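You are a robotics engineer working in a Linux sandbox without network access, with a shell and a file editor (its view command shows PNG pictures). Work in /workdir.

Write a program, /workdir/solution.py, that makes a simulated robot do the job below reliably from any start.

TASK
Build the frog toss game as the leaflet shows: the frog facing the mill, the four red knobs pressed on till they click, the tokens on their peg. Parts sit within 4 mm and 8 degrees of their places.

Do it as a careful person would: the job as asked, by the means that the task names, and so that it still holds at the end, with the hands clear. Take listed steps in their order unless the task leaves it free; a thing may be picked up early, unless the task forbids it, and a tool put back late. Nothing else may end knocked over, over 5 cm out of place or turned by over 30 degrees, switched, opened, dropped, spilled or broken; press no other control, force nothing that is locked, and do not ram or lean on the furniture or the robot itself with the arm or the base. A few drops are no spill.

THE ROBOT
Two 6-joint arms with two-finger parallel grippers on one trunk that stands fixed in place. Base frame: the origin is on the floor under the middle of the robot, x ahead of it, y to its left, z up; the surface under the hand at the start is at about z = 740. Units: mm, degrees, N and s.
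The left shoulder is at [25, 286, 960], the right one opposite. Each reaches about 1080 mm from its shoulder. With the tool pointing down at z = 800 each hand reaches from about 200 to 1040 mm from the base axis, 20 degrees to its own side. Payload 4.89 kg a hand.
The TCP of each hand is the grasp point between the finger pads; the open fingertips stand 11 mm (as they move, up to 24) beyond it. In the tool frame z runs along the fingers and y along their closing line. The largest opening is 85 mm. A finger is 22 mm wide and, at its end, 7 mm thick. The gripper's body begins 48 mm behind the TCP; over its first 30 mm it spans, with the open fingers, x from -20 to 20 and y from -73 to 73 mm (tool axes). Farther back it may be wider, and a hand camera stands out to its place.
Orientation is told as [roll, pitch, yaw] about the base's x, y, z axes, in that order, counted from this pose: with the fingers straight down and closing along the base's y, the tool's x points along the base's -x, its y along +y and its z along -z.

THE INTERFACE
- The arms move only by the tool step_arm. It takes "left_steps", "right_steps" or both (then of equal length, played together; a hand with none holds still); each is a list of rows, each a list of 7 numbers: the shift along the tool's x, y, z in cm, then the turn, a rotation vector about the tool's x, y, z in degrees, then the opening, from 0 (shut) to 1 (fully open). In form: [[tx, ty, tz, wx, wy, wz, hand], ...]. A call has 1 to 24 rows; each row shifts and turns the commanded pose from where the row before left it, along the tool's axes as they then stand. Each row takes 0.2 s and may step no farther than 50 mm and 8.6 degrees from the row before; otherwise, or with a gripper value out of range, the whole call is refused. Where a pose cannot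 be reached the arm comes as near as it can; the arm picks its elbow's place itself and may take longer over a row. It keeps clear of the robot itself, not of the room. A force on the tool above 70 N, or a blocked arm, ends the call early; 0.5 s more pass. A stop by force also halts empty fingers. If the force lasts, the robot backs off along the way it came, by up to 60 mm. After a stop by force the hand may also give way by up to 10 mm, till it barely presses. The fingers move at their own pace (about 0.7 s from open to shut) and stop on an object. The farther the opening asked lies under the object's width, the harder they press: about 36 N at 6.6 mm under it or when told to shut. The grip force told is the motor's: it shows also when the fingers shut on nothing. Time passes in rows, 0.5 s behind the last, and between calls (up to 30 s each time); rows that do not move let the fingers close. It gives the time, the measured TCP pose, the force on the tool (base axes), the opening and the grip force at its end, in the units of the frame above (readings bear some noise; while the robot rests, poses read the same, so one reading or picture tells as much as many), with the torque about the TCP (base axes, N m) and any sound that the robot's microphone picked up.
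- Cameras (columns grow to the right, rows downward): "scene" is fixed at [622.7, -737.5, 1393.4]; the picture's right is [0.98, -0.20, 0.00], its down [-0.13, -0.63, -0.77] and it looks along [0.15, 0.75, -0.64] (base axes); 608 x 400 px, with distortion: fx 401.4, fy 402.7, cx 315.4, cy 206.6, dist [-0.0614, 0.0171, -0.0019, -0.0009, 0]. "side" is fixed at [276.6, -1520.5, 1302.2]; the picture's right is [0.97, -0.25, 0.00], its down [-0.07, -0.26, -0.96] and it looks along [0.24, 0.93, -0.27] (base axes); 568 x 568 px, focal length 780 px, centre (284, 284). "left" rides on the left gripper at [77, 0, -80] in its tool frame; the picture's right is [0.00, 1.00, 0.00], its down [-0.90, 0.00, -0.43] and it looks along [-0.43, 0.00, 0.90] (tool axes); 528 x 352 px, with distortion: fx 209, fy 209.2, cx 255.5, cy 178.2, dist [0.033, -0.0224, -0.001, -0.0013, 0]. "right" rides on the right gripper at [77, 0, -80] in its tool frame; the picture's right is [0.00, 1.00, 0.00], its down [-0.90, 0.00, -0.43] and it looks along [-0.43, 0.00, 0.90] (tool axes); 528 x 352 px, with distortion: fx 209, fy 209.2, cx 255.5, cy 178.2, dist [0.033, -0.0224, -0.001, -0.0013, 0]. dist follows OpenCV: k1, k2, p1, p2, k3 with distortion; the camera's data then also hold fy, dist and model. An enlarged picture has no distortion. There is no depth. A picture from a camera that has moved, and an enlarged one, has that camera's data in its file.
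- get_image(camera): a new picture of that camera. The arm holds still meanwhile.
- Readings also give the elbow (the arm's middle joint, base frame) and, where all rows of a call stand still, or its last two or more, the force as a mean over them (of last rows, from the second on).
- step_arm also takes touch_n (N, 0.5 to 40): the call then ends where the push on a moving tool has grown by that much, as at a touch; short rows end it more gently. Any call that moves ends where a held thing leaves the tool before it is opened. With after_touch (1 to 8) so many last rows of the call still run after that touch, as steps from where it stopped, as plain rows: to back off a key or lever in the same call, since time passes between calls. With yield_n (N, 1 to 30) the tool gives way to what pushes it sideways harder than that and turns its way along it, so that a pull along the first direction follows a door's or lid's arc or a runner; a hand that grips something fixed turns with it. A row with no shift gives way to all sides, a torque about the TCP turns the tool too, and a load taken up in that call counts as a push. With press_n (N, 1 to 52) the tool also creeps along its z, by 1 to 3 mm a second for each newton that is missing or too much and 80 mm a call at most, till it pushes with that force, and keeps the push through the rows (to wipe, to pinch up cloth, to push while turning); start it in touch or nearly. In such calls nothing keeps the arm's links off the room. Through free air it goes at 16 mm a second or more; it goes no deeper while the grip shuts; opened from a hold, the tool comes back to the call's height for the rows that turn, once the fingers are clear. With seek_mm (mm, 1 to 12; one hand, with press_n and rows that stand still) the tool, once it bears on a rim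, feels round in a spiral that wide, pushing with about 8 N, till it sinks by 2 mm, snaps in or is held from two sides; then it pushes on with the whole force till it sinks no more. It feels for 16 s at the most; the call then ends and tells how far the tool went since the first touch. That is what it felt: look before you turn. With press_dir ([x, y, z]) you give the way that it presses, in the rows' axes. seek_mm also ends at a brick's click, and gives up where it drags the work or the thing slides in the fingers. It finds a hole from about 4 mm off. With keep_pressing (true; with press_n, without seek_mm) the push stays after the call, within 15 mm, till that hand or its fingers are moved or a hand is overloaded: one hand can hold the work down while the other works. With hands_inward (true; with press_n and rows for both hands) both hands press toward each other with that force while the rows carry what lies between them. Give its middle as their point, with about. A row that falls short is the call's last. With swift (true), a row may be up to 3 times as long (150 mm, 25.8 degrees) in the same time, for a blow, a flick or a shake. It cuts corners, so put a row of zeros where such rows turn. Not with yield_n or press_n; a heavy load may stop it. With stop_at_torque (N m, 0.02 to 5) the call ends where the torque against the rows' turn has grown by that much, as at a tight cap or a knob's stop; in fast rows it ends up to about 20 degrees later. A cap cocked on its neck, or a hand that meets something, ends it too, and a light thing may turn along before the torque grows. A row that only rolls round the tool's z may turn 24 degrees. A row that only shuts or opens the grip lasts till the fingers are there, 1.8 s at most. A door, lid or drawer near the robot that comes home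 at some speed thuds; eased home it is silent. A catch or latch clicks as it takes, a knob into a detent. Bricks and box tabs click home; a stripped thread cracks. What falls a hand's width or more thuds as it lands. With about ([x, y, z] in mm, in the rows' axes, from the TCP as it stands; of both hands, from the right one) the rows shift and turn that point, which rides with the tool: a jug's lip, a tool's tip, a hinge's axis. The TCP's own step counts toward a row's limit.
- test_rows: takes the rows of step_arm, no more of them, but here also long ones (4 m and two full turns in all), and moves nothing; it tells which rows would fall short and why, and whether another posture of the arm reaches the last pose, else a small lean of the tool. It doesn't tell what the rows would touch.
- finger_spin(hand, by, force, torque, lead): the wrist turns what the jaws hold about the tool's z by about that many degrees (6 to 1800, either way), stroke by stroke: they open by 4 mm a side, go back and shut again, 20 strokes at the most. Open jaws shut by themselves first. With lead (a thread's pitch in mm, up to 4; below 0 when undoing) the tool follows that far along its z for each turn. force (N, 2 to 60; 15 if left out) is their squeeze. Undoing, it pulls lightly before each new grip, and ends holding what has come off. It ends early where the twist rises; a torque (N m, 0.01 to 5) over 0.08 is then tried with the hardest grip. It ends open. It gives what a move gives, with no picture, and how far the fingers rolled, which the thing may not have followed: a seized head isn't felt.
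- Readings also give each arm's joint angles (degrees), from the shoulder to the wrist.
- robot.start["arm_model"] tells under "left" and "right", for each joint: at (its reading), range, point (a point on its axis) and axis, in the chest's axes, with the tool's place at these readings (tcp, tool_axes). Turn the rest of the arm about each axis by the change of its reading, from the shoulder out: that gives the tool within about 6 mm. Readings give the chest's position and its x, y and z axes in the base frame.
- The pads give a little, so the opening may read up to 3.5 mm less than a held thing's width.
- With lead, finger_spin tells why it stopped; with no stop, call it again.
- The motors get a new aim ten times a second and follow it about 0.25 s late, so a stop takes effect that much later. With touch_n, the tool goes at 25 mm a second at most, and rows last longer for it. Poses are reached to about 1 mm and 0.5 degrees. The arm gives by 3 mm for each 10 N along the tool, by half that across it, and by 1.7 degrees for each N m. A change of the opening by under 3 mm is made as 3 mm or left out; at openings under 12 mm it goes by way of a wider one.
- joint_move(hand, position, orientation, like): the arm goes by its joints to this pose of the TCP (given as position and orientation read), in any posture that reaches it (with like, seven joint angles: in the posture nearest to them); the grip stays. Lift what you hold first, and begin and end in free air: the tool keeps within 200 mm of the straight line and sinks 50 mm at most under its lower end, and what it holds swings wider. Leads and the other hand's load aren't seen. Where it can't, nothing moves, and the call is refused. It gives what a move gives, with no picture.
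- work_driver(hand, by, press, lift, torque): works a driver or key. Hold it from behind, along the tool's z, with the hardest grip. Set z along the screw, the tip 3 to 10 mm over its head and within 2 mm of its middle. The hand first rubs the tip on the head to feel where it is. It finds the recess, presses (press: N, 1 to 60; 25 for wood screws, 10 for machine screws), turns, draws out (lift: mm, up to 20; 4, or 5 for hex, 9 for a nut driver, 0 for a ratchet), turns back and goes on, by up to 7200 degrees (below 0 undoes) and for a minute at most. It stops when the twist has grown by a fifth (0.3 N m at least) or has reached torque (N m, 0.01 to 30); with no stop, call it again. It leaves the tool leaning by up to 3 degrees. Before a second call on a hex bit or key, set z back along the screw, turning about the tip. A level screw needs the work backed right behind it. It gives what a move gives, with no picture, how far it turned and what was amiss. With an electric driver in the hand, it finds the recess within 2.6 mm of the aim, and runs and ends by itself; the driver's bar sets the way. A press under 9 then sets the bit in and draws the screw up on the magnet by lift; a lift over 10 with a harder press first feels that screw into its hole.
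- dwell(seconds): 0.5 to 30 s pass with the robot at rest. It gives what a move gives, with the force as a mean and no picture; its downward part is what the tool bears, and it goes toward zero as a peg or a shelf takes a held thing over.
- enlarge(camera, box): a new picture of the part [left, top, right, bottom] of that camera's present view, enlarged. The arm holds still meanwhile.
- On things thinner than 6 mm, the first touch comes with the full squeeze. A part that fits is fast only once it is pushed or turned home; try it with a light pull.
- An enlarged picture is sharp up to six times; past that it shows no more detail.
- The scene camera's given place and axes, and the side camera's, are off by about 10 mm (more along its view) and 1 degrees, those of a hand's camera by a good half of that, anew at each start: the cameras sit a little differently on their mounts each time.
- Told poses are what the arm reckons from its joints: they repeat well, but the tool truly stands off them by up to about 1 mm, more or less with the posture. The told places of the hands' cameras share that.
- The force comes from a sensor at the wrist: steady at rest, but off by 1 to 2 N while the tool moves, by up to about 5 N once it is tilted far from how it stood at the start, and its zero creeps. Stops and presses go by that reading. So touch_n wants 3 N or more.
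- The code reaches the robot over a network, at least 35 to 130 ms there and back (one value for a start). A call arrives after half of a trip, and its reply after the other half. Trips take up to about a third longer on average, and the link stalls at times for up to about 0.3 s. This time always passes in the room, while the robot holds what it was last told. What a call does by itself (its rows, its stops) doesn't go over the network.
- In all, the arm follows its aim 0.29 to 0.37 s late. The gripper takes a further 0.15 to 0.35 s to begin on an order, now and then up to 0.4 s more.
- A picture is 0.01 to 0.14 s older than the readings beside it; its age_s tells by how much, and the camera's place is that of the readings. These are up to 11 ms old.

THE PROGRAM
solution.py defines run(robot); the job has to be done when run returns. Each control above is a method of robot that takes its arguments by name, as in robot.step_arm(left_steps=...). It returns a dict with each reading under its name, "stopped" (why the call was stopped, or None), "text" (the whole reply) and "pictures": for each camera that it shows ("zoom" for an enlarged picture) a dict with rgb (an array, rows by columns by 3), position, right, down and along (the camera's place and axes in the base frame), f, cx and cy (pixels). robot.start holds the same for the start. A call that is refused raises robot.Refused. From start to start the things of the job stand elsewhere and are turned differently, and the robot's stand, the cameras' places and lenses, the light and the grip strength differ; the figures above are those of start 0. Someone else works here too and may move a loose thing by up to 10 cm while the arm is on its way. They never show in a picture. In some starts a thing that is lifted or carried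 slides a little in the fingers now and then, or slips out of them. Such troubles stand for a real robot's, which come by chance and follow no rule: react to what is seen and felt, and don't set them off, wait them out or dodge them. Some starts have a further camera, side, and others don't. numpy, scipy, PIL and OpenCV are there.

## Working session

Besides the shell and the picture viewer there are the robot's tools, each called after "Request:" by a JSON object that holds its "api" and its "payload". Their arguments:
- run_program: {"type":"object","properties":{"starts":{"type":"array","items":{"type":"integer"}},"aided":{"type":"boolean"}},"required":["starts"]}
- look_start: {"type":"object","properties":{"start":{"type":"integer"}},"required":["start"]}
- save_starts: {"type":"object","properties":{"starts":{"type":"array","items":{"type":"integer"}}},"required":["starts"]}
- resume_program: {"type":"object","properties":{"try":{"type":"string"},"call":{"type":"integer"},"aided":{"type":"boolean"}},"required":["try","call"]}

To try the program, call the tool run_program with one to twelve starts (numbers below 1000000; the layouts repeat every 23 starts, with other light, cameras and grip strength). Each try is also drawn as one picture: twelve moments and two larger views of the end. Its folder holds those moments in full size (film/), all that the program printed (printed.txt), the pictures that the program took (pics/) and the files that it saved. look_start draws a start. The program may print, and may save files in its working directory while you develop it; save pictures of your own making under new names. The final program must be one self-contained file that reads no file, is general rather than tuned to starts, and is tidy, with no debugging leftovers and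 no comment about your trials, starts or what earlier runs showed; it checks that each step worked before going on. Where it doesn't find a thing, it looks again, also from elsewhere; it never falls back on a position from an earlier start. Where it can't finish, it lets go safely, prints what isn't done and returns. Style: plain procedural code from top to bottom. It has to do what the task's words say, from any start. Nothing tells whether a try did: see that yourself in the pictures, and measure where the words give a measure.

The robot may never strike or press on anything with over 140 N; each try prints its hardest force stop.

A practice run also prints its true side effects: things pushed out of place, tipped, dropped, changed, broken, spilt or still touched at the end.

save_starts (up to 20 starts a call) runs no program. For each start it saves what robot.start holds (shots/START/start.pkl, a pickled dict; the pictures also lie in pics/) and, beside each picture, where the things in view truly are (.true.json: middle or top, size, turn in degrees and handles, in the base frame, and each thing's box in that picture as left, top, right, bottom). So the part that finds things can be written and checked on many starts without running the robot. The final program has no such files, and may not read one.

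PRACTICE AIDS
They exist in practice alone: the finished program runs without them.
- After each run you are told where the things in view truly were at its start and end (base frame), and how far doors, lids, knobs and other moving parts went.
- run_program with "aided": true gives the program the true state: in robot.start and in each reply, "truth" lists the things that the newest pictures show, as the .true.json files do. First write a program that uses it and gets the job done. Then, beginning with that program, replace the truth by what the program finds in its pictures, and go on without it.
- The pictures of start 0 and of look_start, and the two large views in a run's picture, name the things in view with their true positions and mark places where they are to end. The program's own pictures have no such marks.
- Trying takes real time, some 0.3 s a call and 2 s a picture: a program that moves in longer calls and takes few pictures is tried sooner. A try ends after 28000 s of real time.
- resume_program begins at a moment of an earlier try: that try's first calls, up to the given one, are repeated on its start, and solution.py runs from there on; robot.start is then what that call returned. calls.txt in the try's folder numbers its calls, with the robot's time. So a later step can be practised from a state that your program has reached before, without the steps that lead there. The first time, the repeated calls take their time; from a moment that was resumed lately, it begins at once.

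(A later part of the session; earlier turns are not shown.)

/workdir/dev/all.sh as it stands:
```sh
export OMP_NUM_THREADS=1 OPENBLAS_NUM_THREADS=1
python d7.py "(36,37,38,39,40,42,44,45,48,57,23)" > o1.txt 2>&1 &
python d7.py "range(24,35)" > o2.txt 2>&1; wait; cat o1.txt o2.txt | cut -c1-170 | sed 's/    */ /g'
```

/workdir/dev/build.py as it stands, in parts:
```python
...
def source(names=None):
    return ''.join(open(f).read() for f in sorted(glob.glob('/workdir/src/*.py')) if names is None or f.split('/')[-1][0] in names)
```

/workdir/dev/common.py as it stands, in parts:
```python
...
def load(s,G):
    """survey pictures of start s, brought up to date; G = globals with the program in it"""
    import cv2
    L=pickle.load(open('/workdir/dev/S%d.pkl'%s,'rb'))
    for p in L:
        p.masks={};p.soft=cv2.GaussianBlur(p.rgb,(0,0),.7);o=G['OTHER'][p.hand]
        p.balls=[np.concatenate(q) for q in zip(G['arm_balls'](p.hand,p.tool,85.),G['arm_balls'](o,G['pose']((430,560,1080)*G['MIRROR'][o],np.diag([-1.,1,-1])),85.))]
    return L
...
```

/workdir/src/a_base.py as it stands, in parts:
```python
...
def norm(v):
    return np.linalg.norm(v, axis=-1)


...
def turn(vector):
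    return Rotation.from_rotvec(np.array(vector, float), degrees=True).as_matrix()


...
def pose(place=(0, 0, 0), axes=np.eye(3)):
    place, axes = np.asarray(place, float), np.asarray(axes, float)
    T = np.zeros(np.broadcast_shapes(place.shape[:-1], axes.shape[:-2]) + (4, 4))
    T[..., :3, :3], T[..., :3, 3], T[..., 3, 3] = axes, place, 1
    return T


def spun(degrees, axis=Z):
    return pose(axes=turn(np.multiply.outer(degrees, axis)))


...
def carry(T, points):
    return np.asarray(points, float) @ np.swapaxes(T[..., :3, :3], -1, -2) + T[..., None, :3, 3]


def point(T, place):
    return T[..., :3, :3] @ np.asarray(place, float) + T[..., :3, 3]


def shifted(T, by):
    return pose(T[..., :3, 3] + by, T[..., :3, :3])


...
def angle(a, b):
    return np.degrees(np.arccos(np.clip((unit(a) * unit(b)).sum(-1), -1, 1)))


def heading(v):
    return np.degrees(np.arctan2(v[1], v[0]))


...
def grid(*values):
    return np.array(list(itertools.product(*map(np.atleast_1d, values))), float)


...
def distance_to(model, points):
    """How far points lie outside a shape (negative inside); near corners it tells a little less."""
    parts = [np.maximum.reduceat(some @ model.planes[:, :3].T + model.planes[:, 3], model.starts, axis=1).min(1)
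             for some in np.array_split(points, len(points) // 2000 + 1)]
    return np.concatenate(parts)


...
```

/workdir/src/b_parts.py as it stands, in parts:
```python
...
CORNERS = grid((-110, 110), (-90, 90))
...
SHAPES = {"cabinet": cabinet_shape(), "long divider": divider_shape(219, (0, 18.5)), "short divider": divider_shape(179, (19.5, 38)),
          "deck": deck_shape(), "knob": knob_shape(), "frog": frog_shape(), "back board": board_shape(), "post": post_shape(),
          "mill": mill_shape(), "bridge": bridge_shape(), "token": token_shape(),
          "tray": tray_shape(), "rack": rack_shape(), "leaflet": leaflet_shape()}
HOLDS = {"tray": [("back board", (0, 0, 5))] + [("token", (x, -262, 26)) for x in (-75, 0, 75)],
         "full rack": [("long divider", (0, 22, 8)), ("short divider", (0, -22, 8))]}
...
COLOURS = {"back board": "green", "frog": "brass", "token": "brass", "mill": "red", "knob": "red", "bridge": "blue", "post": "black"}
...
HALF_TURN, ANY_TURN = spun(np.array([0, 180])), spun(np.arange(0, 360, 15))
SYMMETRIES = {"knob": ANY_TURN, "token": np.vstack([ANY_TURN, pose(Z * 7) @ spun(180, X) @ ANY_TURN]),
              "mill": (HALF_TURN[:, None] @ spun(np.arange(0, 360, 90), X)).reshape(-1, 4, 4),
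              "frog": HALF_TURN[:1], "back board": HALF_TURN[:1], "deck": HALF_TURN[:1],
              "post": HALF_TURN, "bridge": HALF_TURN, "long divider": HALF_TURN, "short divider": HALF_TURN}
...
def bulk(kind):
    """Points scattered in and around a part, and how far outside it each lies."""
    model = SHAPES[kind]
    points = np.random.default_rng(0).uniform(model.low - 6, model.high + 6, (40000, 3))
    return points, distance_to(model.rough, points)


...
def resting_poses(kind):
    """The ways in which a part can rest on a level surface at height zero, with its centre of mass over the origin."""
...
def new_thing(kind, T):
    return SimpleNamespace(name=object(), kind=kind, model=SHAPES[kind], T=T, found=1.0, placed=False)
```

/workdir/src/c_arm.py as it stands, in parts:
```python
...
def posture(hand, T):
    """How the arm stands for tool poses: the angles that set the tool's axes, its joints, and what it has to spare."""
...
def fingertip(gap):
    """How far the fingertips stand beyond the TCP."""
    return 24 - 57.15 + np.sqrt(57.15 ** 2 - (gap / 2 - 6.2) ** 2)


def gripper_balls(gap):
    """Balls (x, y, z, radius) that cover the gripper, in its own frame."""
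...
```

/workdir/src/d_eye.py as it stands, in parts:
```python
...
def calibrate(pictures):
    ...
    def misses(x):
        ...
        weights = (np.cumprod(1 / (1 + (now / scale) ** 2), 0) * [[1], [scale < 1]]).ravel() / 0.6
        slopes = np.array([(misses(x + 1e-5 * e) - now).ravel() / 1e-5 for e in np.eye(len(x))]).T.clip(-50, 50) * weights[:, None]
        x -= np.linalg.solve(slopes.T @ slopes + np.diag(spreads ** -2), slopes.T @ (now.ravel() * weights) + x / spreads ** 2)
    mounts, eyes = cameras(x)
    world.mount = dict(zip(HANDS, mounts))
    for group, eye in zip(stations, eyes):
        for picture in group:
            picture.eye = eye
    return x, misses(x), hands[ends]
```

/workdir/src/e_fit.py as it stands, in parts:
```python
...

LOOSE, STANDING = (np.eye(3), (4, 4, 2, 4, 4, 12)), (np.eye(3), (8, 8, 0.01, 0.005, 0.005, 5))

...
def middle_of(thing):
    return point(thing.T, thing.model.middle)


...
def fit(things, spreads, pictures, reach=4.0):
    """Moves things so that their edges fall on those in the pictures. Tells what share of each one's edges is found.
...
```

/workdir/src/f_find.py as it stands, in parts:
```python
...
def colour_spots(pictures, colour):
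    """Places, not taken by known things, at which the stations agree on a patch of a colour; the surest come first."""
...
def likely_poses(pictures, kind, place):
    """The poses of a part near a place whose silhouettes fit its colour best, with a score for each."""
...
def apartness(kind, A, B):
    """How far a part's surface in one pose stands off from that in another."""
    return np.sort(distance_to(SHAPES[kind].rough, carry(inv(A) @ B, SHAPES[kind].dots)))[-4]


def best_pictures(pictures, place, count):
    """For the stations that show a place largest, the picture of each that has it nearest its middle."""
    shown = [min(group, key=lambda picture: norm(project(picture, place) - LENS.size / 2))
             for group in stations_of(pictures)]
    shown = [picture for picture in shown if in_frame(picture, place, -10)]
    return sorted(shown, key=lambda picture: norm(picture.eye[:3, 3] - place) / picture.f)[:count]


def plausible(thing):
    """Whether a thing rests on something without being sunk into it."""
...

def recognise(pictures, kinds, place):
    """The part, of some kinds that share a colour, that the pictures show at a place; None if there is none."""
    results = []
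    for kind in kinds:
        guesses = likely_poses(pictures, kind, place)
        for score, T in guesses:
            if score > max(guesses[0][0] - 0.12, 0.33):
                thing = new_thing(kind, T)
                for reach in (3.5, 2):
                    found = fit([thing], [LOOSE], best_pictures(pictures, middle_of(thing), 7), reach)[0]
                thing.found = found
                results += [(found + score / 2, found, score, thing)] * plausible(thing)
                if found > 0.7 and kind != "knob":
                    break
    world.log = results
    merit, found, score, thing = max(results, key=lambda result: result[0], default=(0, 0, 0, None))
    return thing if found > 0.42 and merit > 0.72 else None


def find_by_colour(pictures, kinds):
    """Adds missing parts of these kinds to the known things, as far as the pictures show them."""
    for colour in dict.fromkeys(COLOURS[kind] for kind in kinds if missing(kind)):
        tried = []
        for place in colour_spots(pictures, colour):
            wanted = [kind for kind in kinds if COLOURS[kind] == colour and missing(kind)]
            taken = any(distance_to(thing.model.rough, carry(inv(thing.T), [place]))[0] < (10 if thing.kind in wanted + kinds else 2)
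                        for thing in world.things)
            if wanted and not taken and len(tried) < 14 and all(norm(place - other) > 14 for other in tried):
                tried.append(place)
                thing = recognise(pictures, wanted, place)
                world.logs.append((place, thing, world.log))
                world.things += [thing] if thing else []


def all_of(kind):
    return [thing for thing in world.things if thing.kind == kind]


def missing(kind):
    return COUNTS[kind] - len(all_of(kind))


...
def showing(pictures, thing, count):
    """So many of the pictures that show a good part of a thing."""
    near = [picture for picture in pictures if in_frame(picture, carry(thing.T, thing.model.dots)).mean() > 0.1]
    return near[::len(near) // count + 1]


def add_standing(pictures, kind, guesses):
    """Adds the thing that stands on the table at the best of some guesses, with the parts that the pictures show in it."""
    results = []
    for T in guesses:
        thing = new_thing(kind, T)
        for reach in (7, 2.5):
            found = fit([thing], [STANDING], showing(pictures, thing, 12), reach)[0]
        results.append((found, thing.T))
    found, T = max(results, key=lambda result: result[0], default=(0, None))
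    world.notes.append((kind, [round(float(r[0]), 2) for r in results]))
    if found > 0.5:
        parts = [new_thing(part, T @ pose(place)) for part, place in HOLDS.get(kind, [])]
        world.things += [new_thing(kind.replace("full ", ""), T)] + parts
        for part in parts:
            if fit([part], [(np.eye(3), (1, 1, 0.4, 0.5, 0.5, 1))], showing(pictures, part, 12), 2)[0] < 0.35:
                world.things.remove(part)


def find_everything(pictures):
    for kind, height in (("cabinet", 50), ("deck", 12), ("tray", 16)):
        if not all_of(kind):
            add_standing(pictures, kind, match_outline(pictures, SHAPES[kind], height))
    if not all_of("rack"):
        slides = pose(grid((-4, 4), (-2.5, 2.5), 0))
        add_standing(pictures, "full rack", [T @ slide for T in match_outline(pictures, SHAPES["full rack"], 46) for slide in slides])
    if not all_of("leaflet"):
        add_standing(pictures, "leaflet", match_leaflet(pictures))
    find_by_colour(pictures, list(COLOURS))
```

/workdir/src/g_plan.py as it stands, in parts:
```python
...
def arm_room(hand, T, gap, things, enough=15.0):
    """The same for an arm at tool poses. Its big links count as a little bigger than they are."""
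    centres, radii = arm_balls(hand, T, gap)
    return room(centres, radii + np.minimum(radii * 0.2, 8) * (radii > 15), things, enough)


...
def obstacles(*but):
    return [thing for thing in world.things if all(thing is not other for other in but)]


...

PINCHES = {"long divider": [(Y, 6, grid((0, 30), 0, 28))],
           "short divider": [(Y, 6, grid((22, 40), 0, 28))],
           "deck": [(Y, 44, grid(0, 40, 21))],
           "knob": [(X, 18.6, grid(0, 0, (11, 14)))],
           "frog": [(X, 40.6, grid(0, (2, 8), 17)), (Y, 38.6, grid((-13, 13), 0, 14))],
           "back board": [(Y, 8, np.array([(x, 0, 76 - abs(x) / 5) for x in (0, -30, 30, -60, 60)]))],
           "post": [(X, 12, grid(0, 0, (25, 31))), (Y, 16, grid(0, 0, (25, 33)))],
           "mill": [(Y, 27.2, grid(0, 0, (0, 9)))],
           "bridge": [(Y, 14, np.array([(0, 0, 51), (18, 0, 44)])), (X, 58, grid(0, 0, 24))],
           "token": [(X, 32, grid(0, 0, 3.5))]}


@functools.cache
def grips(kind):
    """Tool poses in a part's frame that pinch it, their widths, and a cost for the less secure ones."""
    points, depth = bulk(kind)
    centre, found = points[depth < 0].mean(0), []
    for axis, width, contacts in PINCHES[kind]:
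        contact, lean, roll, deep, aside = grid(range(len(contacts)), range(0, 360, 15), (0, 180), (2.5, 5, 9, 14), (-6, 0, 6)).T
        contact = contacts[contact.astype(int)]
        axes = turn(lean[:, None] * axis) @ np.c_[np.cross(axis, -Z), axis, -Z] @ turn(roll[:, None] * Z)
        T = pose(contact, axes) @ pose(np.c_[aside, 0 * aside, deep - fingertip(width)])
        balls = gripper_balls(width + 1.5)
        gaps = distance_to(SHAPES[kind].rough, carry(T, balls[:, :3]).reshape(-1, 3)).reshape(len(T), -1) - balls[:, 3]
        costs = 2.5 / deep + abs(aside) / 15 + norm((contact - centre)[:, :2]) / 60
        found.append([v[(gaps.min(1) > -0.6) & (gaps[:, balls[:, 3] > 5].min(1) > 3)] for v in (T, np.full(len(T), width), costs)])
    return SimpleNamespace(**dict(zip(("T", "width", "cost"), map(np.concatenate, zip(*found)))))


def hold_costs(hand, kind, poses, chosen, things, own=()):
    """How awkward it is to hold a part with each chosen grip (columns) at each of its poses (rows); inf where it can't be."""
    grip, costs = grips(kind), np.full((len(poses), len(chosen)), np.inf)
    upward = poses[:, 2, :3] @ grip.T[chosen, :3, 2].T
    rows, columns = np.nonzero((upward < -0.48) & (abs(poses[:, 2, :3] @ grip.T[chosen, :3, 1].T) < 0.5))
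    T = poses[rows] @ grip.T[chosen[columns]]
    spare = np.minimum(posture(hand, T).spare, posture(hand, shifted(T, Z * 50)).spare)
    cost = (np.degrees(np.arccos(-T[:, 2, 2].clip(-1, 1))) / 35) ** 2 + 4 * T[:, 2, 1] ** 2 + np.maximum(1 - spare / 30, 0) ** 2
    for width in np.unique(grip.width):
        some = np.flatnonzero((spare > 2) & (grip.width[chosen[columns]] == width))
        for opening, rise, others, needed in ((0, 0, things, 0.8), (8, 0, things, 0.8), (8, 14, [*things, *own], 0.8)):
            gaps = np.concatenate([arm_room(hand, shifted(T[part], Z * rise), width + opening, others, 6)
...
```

```bash
cd /workdir; cp -r src bak/src_b; python - <<'E'
import re
def sub(f,a,b,n=1):
    s=open(f).read(); assert s.count(a)>=1,(f,a); open(f,'w').write(s.replace(a,b) if n==0 else s.replace(a,b,n))
# ---- finder
f='src/f_find.py'
s=open(f).read()
i=s.index('def recognise(');j=s.index('def all_of(')
s=s[:i]+'''def recognise(pictures, kinds, place):
    """The part, of some kinds that share a colour, that the pictures show at a place; None if there is none."""
    results = []
    for kind in kinds:
        guesses = likely_poses(pictures, kind, place)
        for score, T in guesses:
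            if score > max(guesses[0][0] - 0.12, 0.33):
                thing = new_thing(kind, T)
                for reach in (3.5, 2):
                    found = fit([thing], [LOOSE], best_pictures(pictures, middle_of(thing), 7), reach)[0]
                thing.merit = found + score / 2
                results += [thing] * (found > 0.4 and plausible(thing))
                if found > 0.7 and kind != "knob":
                    break
    return max([thing for thing in results if thing.merit > 0.72], key=lambda thing: thing.merit, default=None)


def find_by_colour(pictures):
    """Adds missing parts to the known things, as far as the pictures show them. Doubtful ones give way to surer ones."""
    for colour in dict.fromkeys(COLOURS[kind] for kind in COLOURS if missing(kind)):
        kinds, tried, doubtful = [kind for kind in COLOURS if COLOURS[kind] == colour], [], []
        for place in colour_spots(pictures, colour):
            wanted = [kind for kind in kinds if missing(kind)]
            taken = any(distance_to(thing.model.rough, carry(inv(thing.T), [place]))[0] < (10 if thing.kind in kinds else 2)
                        for thing in world.things)
            if wanted and not taken and len(tried) < 14 and all(norm(place - other) > 14 for other in tried):
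                tried.append(place)
                thing = recognise(pictures, wanted, place)
                if thing:
                    (world.things if thing.merit > 0.9 else doubtful).append(thing)
        for thing in sorted(doubtful, key=lambda thing: -thing.merit):
            if missing(thing.kind) and all(norm(middle_of(thing) - middle_of(other)) > 12 for other in world.things):
                world.things.append(thing)


'''+s[j:]
i=s.index('def add_standing(');j=s.index('def find_everything(')
s=s[:i]+'''def add_standing(pictures, kind, guesses):
    """Adds the thing that stands on the table at the best of some guesses, with the parts that the pictures show in it."""
    results = []
    for T in guesses:
        thing = new_thing(kind, T)
        for reach in (7, 2.5):
            found = fit([thing], [STANDING], showing(pictures, thing, 12), reach)[0]
        if found > 0.5:
            parts = [new_thing(part, thing.T @ pose(place)) for part, place in HOLDS.get(kind, []) if missing(part)]
            shown = [fit([part], [SEATED], showing(pictures, part, 12), 2)[0] for part in parts]
            results.append((found + sum(shown) / 4, thing.T, [part for part, share in zip(parts, shown) if share > 0.35]))
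    if results:
        _, T, parts = max(results, key=lambda result: result[0])
        world.things += [new_thing(kind.replace("full ", ""), T)] + parts


'''+s[j:].replace('find_by_colour(pictures, list(COLOURS))','find_by_colour(pictures)')
open(f,'w').write(s)
sub('src/e_fit.py','''LOOSE, STANDING = (np.eye(3), (4, 4, 2, 4, 4, 12)), (np.eye(3), (8, 8, 0.01, 0.005, 0.005, 5))''',
'''LOOSE, RESTING = (np.eye(3), (4, 4, 2, 4, 4, 12)), (np.eye(3), (2, 2, 0.5, 1, 1, 4))
SEATED, STANDING = (np.eye(3), (1, 1, 0.4, 0.5, 0.5, 1)), (np.eye(3), (8, 8, 0.01, 0.005, 0.005, 5))''')
sub('src/b_parts.py','name=object(), kind=kind, model=SHAPES[kind], T=T, found=1.0, placed=False','name=object(), kind=kind, model=SHAPES[kind], T=T, merit=1.0, placed=False')
sub('src/d_eye.py','''    return x, misses(x), hands[ends]\n''','')
# ---- planner
f='src/g_plan.py'
s=open(f).read()
i=s.index('PINCHES = ')
s=s[:i]+'''PINCHES = {"long divider": [(Y, 6, grid((0, 30), 0, 28))],
           "short divider": [(Y, 6, grid((22, 40), 0, 28))],
           "deck": [(Y, 44, grid(0, 40, 21))],
           "knob": [(X, 18.6, grid(0, 0, (11, 14))), (Z, 25, grid(0, 0, 12))],
           "frog": [(X, 40.6, grid(0, (2, 8), 17)), (Y, 38.6, grid((-13, 13), 0, 14))],
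           "back board": [(Y, 8, np.array([(x, 0, 76 - abs(x) / 5) for x in (0, -30, 30, -60, 60)]))],
           "post": [(X, 12, grid(0, 0, (25, 31))), (Y, 16, grid(0, 0, (25, 33))), (Z, 44, grid(0, 0, 22))],
           "mill": [(Y, 27.2, grid(0, 0, (0, 9))), (X, 42, grid(0, 0, 10))],
           "bridge": [(Y, 14, np.array([(0, 0, 51), (18, 0, 44)])), (X, 58, grid(0, 0, 24))],
           "token": [(X, 32, grid(0, 0, 3.5))]}


@functools.cache
def grips(kind):
    """Tool poses in a part's frame that pinch it, their widths, and a cost for the less secure ones."""
    points, depth = bulk(kind)
    centre, found = points[depth < 0].mean(0), []
    for axis, width, contacts in PINCHES[kind]:
        contact, lean, roll, deep, aside = grid(range(len(contacts)), range(0, 360, 15), (0, 180), (2.5, 5, 9, 14), (-6, 0, 6)).T
        contact, along = contacts[contact.astype(int)], -X if axis is Z else -Z
        axes = turn(lean[:, None] * axis) @ np.c_[np.cross(axis, along), axis, along] @ turn(roll[:, None] * Z)
        T = pose(contact, axes) @ pose(np.c_[aside, 0 * aside, deep - fingertip(width)])
        balls = gripper_balls(width + 1.5)
        gaps = distance_to(SHAPES[kind].rough, carry(T, balls[:, :3]).reshape(-1, 3)).reshape(len(T), -1) - balls[:, 3]
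        costs = 2.5 / deep + abs(aside) / 15 + norm((contact - centre)[:, :2]) / 60
        found.append([v[(gaps.min(1) > -0.6) & (gaps[:, balls[:, 3] > 5].min(1) > 3)] for v in (T, np.full(len(T), width), costs)])
    return SimpleNamespace(**dict(zip(("T", "width", "cost"), map(np.concatenate, zip(*found)))))


def only(grip, chosen):
    return SimpleNamespace(**{name: values[chosen] for name, values in vars(grip).items()})


def hold_costs(hand, grip, poses, things, own=()):
    """How awkward it is to hold a part with each grip (columns) at each of its poses (rows); inf where it can't be done."""
    costs, upward = np.full((len(poses), len(grip.T)), np.inf), poses[:, 2, :3]
    rows, columns = np.nonzero((upward @ grip.T[:, :3, 2].T < -0.48) & (abs(upward @ grip.T[:, :3, 1].T) < 0.5))
    T = poses[rows] @ grip.T[columns]
    spare = np.minimum(posture(hand, T).spare, posture(hand, shifted(T, Z * 50)).spare)
    cost = (angle(T[:, :3, 2], -Z) / 35) ** 2 + 4 * T[:, 2, 1] ** 2 + np.maximum(1 - spare / 30, 0) ** 2
    for width in np.unique(grip.width):
        some = np.flatnonzero((spare > 2) & (grip.width[columns] == width))
        for opening, rise, others in ((0, 0, things), (8, 0, things), (8, 14, [*things, *own])):
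            gaps = np.concatenate([arm_room(hand, shifted(T[part], Z * rise), width + opening, others, 6)
                                   for part in np.array_split(some, len(some) // 1500 + 1)])
            cost[some] += 0.8 / np.maximum(gaps, 0.8)
            some = some[gaps > 0.8]
        costs[rows[some], columns[some]] = cost[some]
    return costs


def plan_move(part, targets, extra=0.0):
    """The cheapest way for one hand to bring a part to one of some poses, each with an extra cost; None if there is none."""
    plans, sources, grip = [], part.T @ SYMMETRIES[part.kind], grips(part.kind)
    for hand in HANDS:
        picks = hold_costs(hand, grip, sources, obstacles(part), [part]) + grip.cost
        chosen = np.flatnonzero(picks.min(0) < np.inf)
        costs = 1.5 * hold_costs(hand, only(grip, chosen), targets, obstacles(part)) + picks.min(0)[chosen] + np.reshape(extra, (-1, 1))
        if (costs < np.inf).any():
            row, column = np.unravel_index(costs.argmin(), costs.shape)
            k = chosen[column]
            plans.append(SimpleNamespace(cost=costs.min(), part=part, hand=hand, source=sources[picks[:, k].argmin()],
                                         target=targets[row], grip=grip.T[k], width=grip.width[k]))
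    return min(plans, key=lambda plan: plan.cost, default=None)


# ---------------------------------------------------------------- where the parts go

SEATS = {"long divider": [pose((0, 0, 8))], "short divider": [pose((0, 0, 8)) @ spun(90)], "deck": pose((0, 0, 50)) @ HALF_TURN,
         "knob": [pose((x, y, 12)) for x, y in CORNERS], "frog": [pose((0, 40, 18))], "back board": [pose((0, 88, 1))],
         "post": [pose((x, -24, 1)) for x in (-37, 37)], "mill": [pose((0, -24, 37.5))],
         "bridge": [pose((x, -6, 1)) for x in (-80, 80)], "token": [pose((0, -75, z)) for z in (16, 23, 30)]}


def base_of(kind):
    return all_of("cabinet" if kind in ("long divider", "short divider", "deck") else "deck")[0]


def placed(kind):
    return [part for part in all_of(kind) if part.placed]


def seat_poses(kind):
    """All poses in which the next part of a kind would sit in a place of its own."""
    seats = [seat for seat in SEATS[kind] if all(apartness(kind, part.seat, seat) > 3 for part in placed(kind))]
    if kind == "deck":
        seats = [min(seats, key=lambda seat: point(base_of(kind).T @ seat, Y)[1])]
    return np.vstack([base_of(kind).T @ seat @ SYMMETRIES[kind] for seat in seats[:1 if kind == "token" else None]])


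def free_spots(part):
    """The roomiest places on the table for a part: on the right, in the middle and on the left."""
    places = grid(np.arange(500, 900, 10), np.arange(-450, 451, 10), TABLE + 6)
    gaps = [distance_to(thing.model.rough, carry(inv(thing.T), places)) for thing in obstacles(part)]
    gaps = np.min([-(places[:, :2] @ world.table[:, :2].T + world.table[:, 2]).max(1) + 10] + gaps, 0) - part.model.radius
    merit = np.minimum(gaps, 70) - norm(places[:, :2] - (650, 0)) / 25
    best = [np.where(abs(places[:, 1] - y) <= 150, merit, -999).argmax() for y in (-300, 0, 300)]
    return [places[k] - Z * 6 for k in best if gaps[k] > 8]


def stopovers(part):
    """Poses in which a part may be put down to be taken anew, and what it costs to go on from each."""
    kind, like = part.kind, SYMMETRIES[part.kind]
    rests = np.array([pose(spot) @ spin @ rest for spot in free_spots(part) for rest in resting_poses(kind)
                      for spin in ANY_TURN[::24 if len(like) > 8 and abs(rest[2, 2]) > 0.99 else 2]]).reshape(-1, 4, 4)
    poses, costs = (rests[:, None] @ like).reshape(-1, 4, 4), 15 + angle((rests[:, None] @ like)[..., :3, 2], Z).min(1) / 20
    for hand in HANDS:
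        seating = 1.5 * hold_costs(hand, grips(kind), seat_poses(kind), obstacles(part)).min(0) + grips(kind).cost
        picks = hold_costs(hand, only(grips(kind), seating < np.inf), poses, obstacles(part)) + seating[seating < np.inf]
        costs = np.minimum(costs, picks.min(1, initial=np.inf).reshape(-1, len(like)).min(1))
    return poses, 3 + costs.repeat(len(like))


def plan_step(kind):
    """The best way to move one of the loose parts of a kind: to its place, or where that is too awkward, to a stopover."""
    parts = [part for part in all_of(kind) if not part.placed]
    plans = [plan_move(part, seat_poses(kind)) for part in parts]
    if all(plan is None or plan.cost > 12 for plan in plans):
        plans += [plan_move(part, *stopovers(part)) for part in parts]
    return min(filter(None, plans), key=lambda plan: plan.cost, default=None)


def table_outline():
    """Lines around all that stands on the table: what lies within them is table top."""
    return ConvexHull(np.vstack([carry(thing.T, thing.model.corners)[:, :2] for thing in world.things])).equations
'''
open(f,'w').write(s)
E
cd dev; sed -i 's/,.weakest.*$/,"weakest",sorted((round(float(t.merit),2),t.kind) for t in world.things)[:3])/; /for place,t,log in world.logs/,+1d; /if V: print(world.notes)/d; s/d>2 or/d>3 or/' d7.py
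cat > p1.py <<'E'
from common import *
import build; exec(build.source('abcdefg'))
for s in eval(sys.argv[1]):
    world.things=[new_thing(*w) for w in pickle.load(open('W%d.pkl'%s,'rb'))];t0=time.time();out=[];world.table=table_outline()
    for kind in SEATS:
        for n in range(8):
            if len(placed(kind))==len(all_of(kind)): break
            p=plan_step(kind)
            if p is None: out.append('%s:NONE%s'%(kind,[middle_of(t).round()[:2].tolist() for t in all_of(kind) if not t.placed]));break
            seat=any(abs(p.target-T).max()<1e-6 for T in seat_poses(kind))
            if p.cost>7 or not seat: out.append('%s%s%.0f/%.0f:%.0f%s'%(kind[:2],p.hand[0].upper(),angle((p.source@p.grip)[:3,2],-Z),angle((p.target@p.grip)[:3,2],-Z),p.cost,'' if seat else '->(%.0f,%.0f,t%.0f)'%(*p.target[:2,3],angle(p.target[:3,2],Z))))
            p.part.T=p.target
            if seat: p.part.placed,p.part.seat=True,inv(base_of(kind).T)@p.target
            if kind=='deck': print('deck yaw %.0f'%heading(p.target[:3,1]),end=' ')
    print('L%d'%(s%23),'%.0fs'%(time.time()-t0),' '.join(out),flush=True)
E
bash all.sh
```

```text
Traceback (most recent call last):
  File "/workdir/dev/d7.py", line 6, in <module>
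 find_everything(L)
 ~~~~~~~~~~~~~~~^^^
  File "<string>", line 985, in find_everything
  File "<string>", line 886, in find_by_colour
  File "<string>", line 870, in recognise
TypeError: can't multiply sequence by non-int of type 'numpy.bool'
Traceback (most recent call last):
  File "/workdir/dev/d7.py", line 6, in <module>
 find_everything(L)
 ~~~~~~~~~~~~~~~^^^
  File "<string>", line 985, in find_everything
  File "<string>", line 886, in find_by_colour
  File "<string>", line 870, in recognise
TypeError: can't multiply sequence by non-int of type 'numpy.bool'
```

```bash
cd /workdir; python - <<'E'
f='src/f_find.py';s=open(f).read()
s=s.replace("results += [thing] * (found > 0.4 and plausible(thing))","results += [thing] if found > 0.4 and plausible(thing) else []")
open(f,'w').write(s)
E
cd dev; bash all.sh; export OMP_NUM_THREADS=1; python p1.py "(36,37,38,39,40,42,44,45,48,57,23)" > o1.txt 2>&1 &
python p1.py "range(24,35)" > o2.txt 2>&1; wait; cat o1.txt o2.txt
```

```text
start 36 L13 24s missing [] weakest [(1.0, 'back board'), (1.0, 'cabinet'), (1.0, 'deck')]
start 37 L14 32s missing [] weakest [(0.89, 'frog'), (1.0, 'back board'), (1.0, 'cabinet')]
start 38 L15 26s missing [] weakest [(1.0, 'back board'), (1.0, 'cabinet'), (1.0, 'deck')]
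start 39 L16 27s missing [] weakest [(1.0, 'back board'), (1.0, 'cabinet'), (1.0, 'deck')]
start 40 L17 35s missing [] weakest [(0.89, 'knob'), (0.91, 'frog'), (1.0, 'back board')]
start 42 L19 31s missing [] weakest [(0.94, 'knob'), (0.95, 'post'), (1.0, 'back board')]
start 44 L21 27s missing [] weakest [(0.99, 'frog'), (1.0, 'back board'), (1.0, 'cabinet')]
start 45 L22 27s missing [] weakest [(1.0, 'back board'), (1.0, 'cabinet'), (1.0, 'deck')]
start 48 L2 29s missing [] weakest [(0.97, 'post'), (1.0, 'back board'), (1.0, 'cabinet')]
start 57 L11 27s missing [] weakest [(1.0, 'back board'), (1.0, 'cabinet'), (1.0, 'deck')]
start 23 L0 20s missing [] weakest [(1.0, 'back board'), (1.0, 'cabinet'), (1.0, 'deck')]
start 24 L1 22s missing [] weakest [(0.95, 'frog'), (1.0, 'back board'), (1.0, 'cabinet')]
start 25 L2 25s missing [] weakest [(0.91, 'frog'), (1.0, 'back board'), (1.0, 'cabinet')]
start 26 L3 21s missing [] weakest [(0.97, 'frog'), (1.0, 'back board'), (1.0, 'cabinet')]
start 27 L4 25s missing [] weakest [(0.94, 'post'), (0.98, 'post'), (1.0, 'back board')]
start 28 L5 26s missing [] weakest [(0.98, 'frog'), (1.0, 'back board'), (1.0, 'cabinet')]
 knob [790.7 -17.3 748.8] d 0.5 tilt 93/88 yaw -2/11.0 low 739.2 <<<
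start 29 L6 25s missing [] weakest [(0.92, 'frog'), (1.0, 'back board'), (1.0, 'cabinet')]
start 30 L7 26s missing [] weakest [(1.0, 'back board'), (1.0, 'cabinet'), (1.0, 'deck')]
start 31 L8 26s missing [] weakest [(0.99, 'frog'), (1.0, 'back board'), (1.0, 'cabinet')]
start 32 L9 26s missing [] weakest [(0.94, 'frog'), (1.0, 'back board'), (1.0, 'cabinet')]
start 33 L10 32s missing [] weakest [(0.9, 'post'), (0.92, 'frog'), (0.92, 'post')]
 knob [ 677.1 -403.3  748. ] d 1.6 tilt 84/88 yaw -45/133.0 low 737.7 <<<
start 34 L11 30s missing [] weakest [(0.97, 'frog'), (1.0, 'back board'), (1.0, 'cabinet')]
Still running in the background as job /tmp/bash_jobs.1000/49f457153162 (pid 5887).
```

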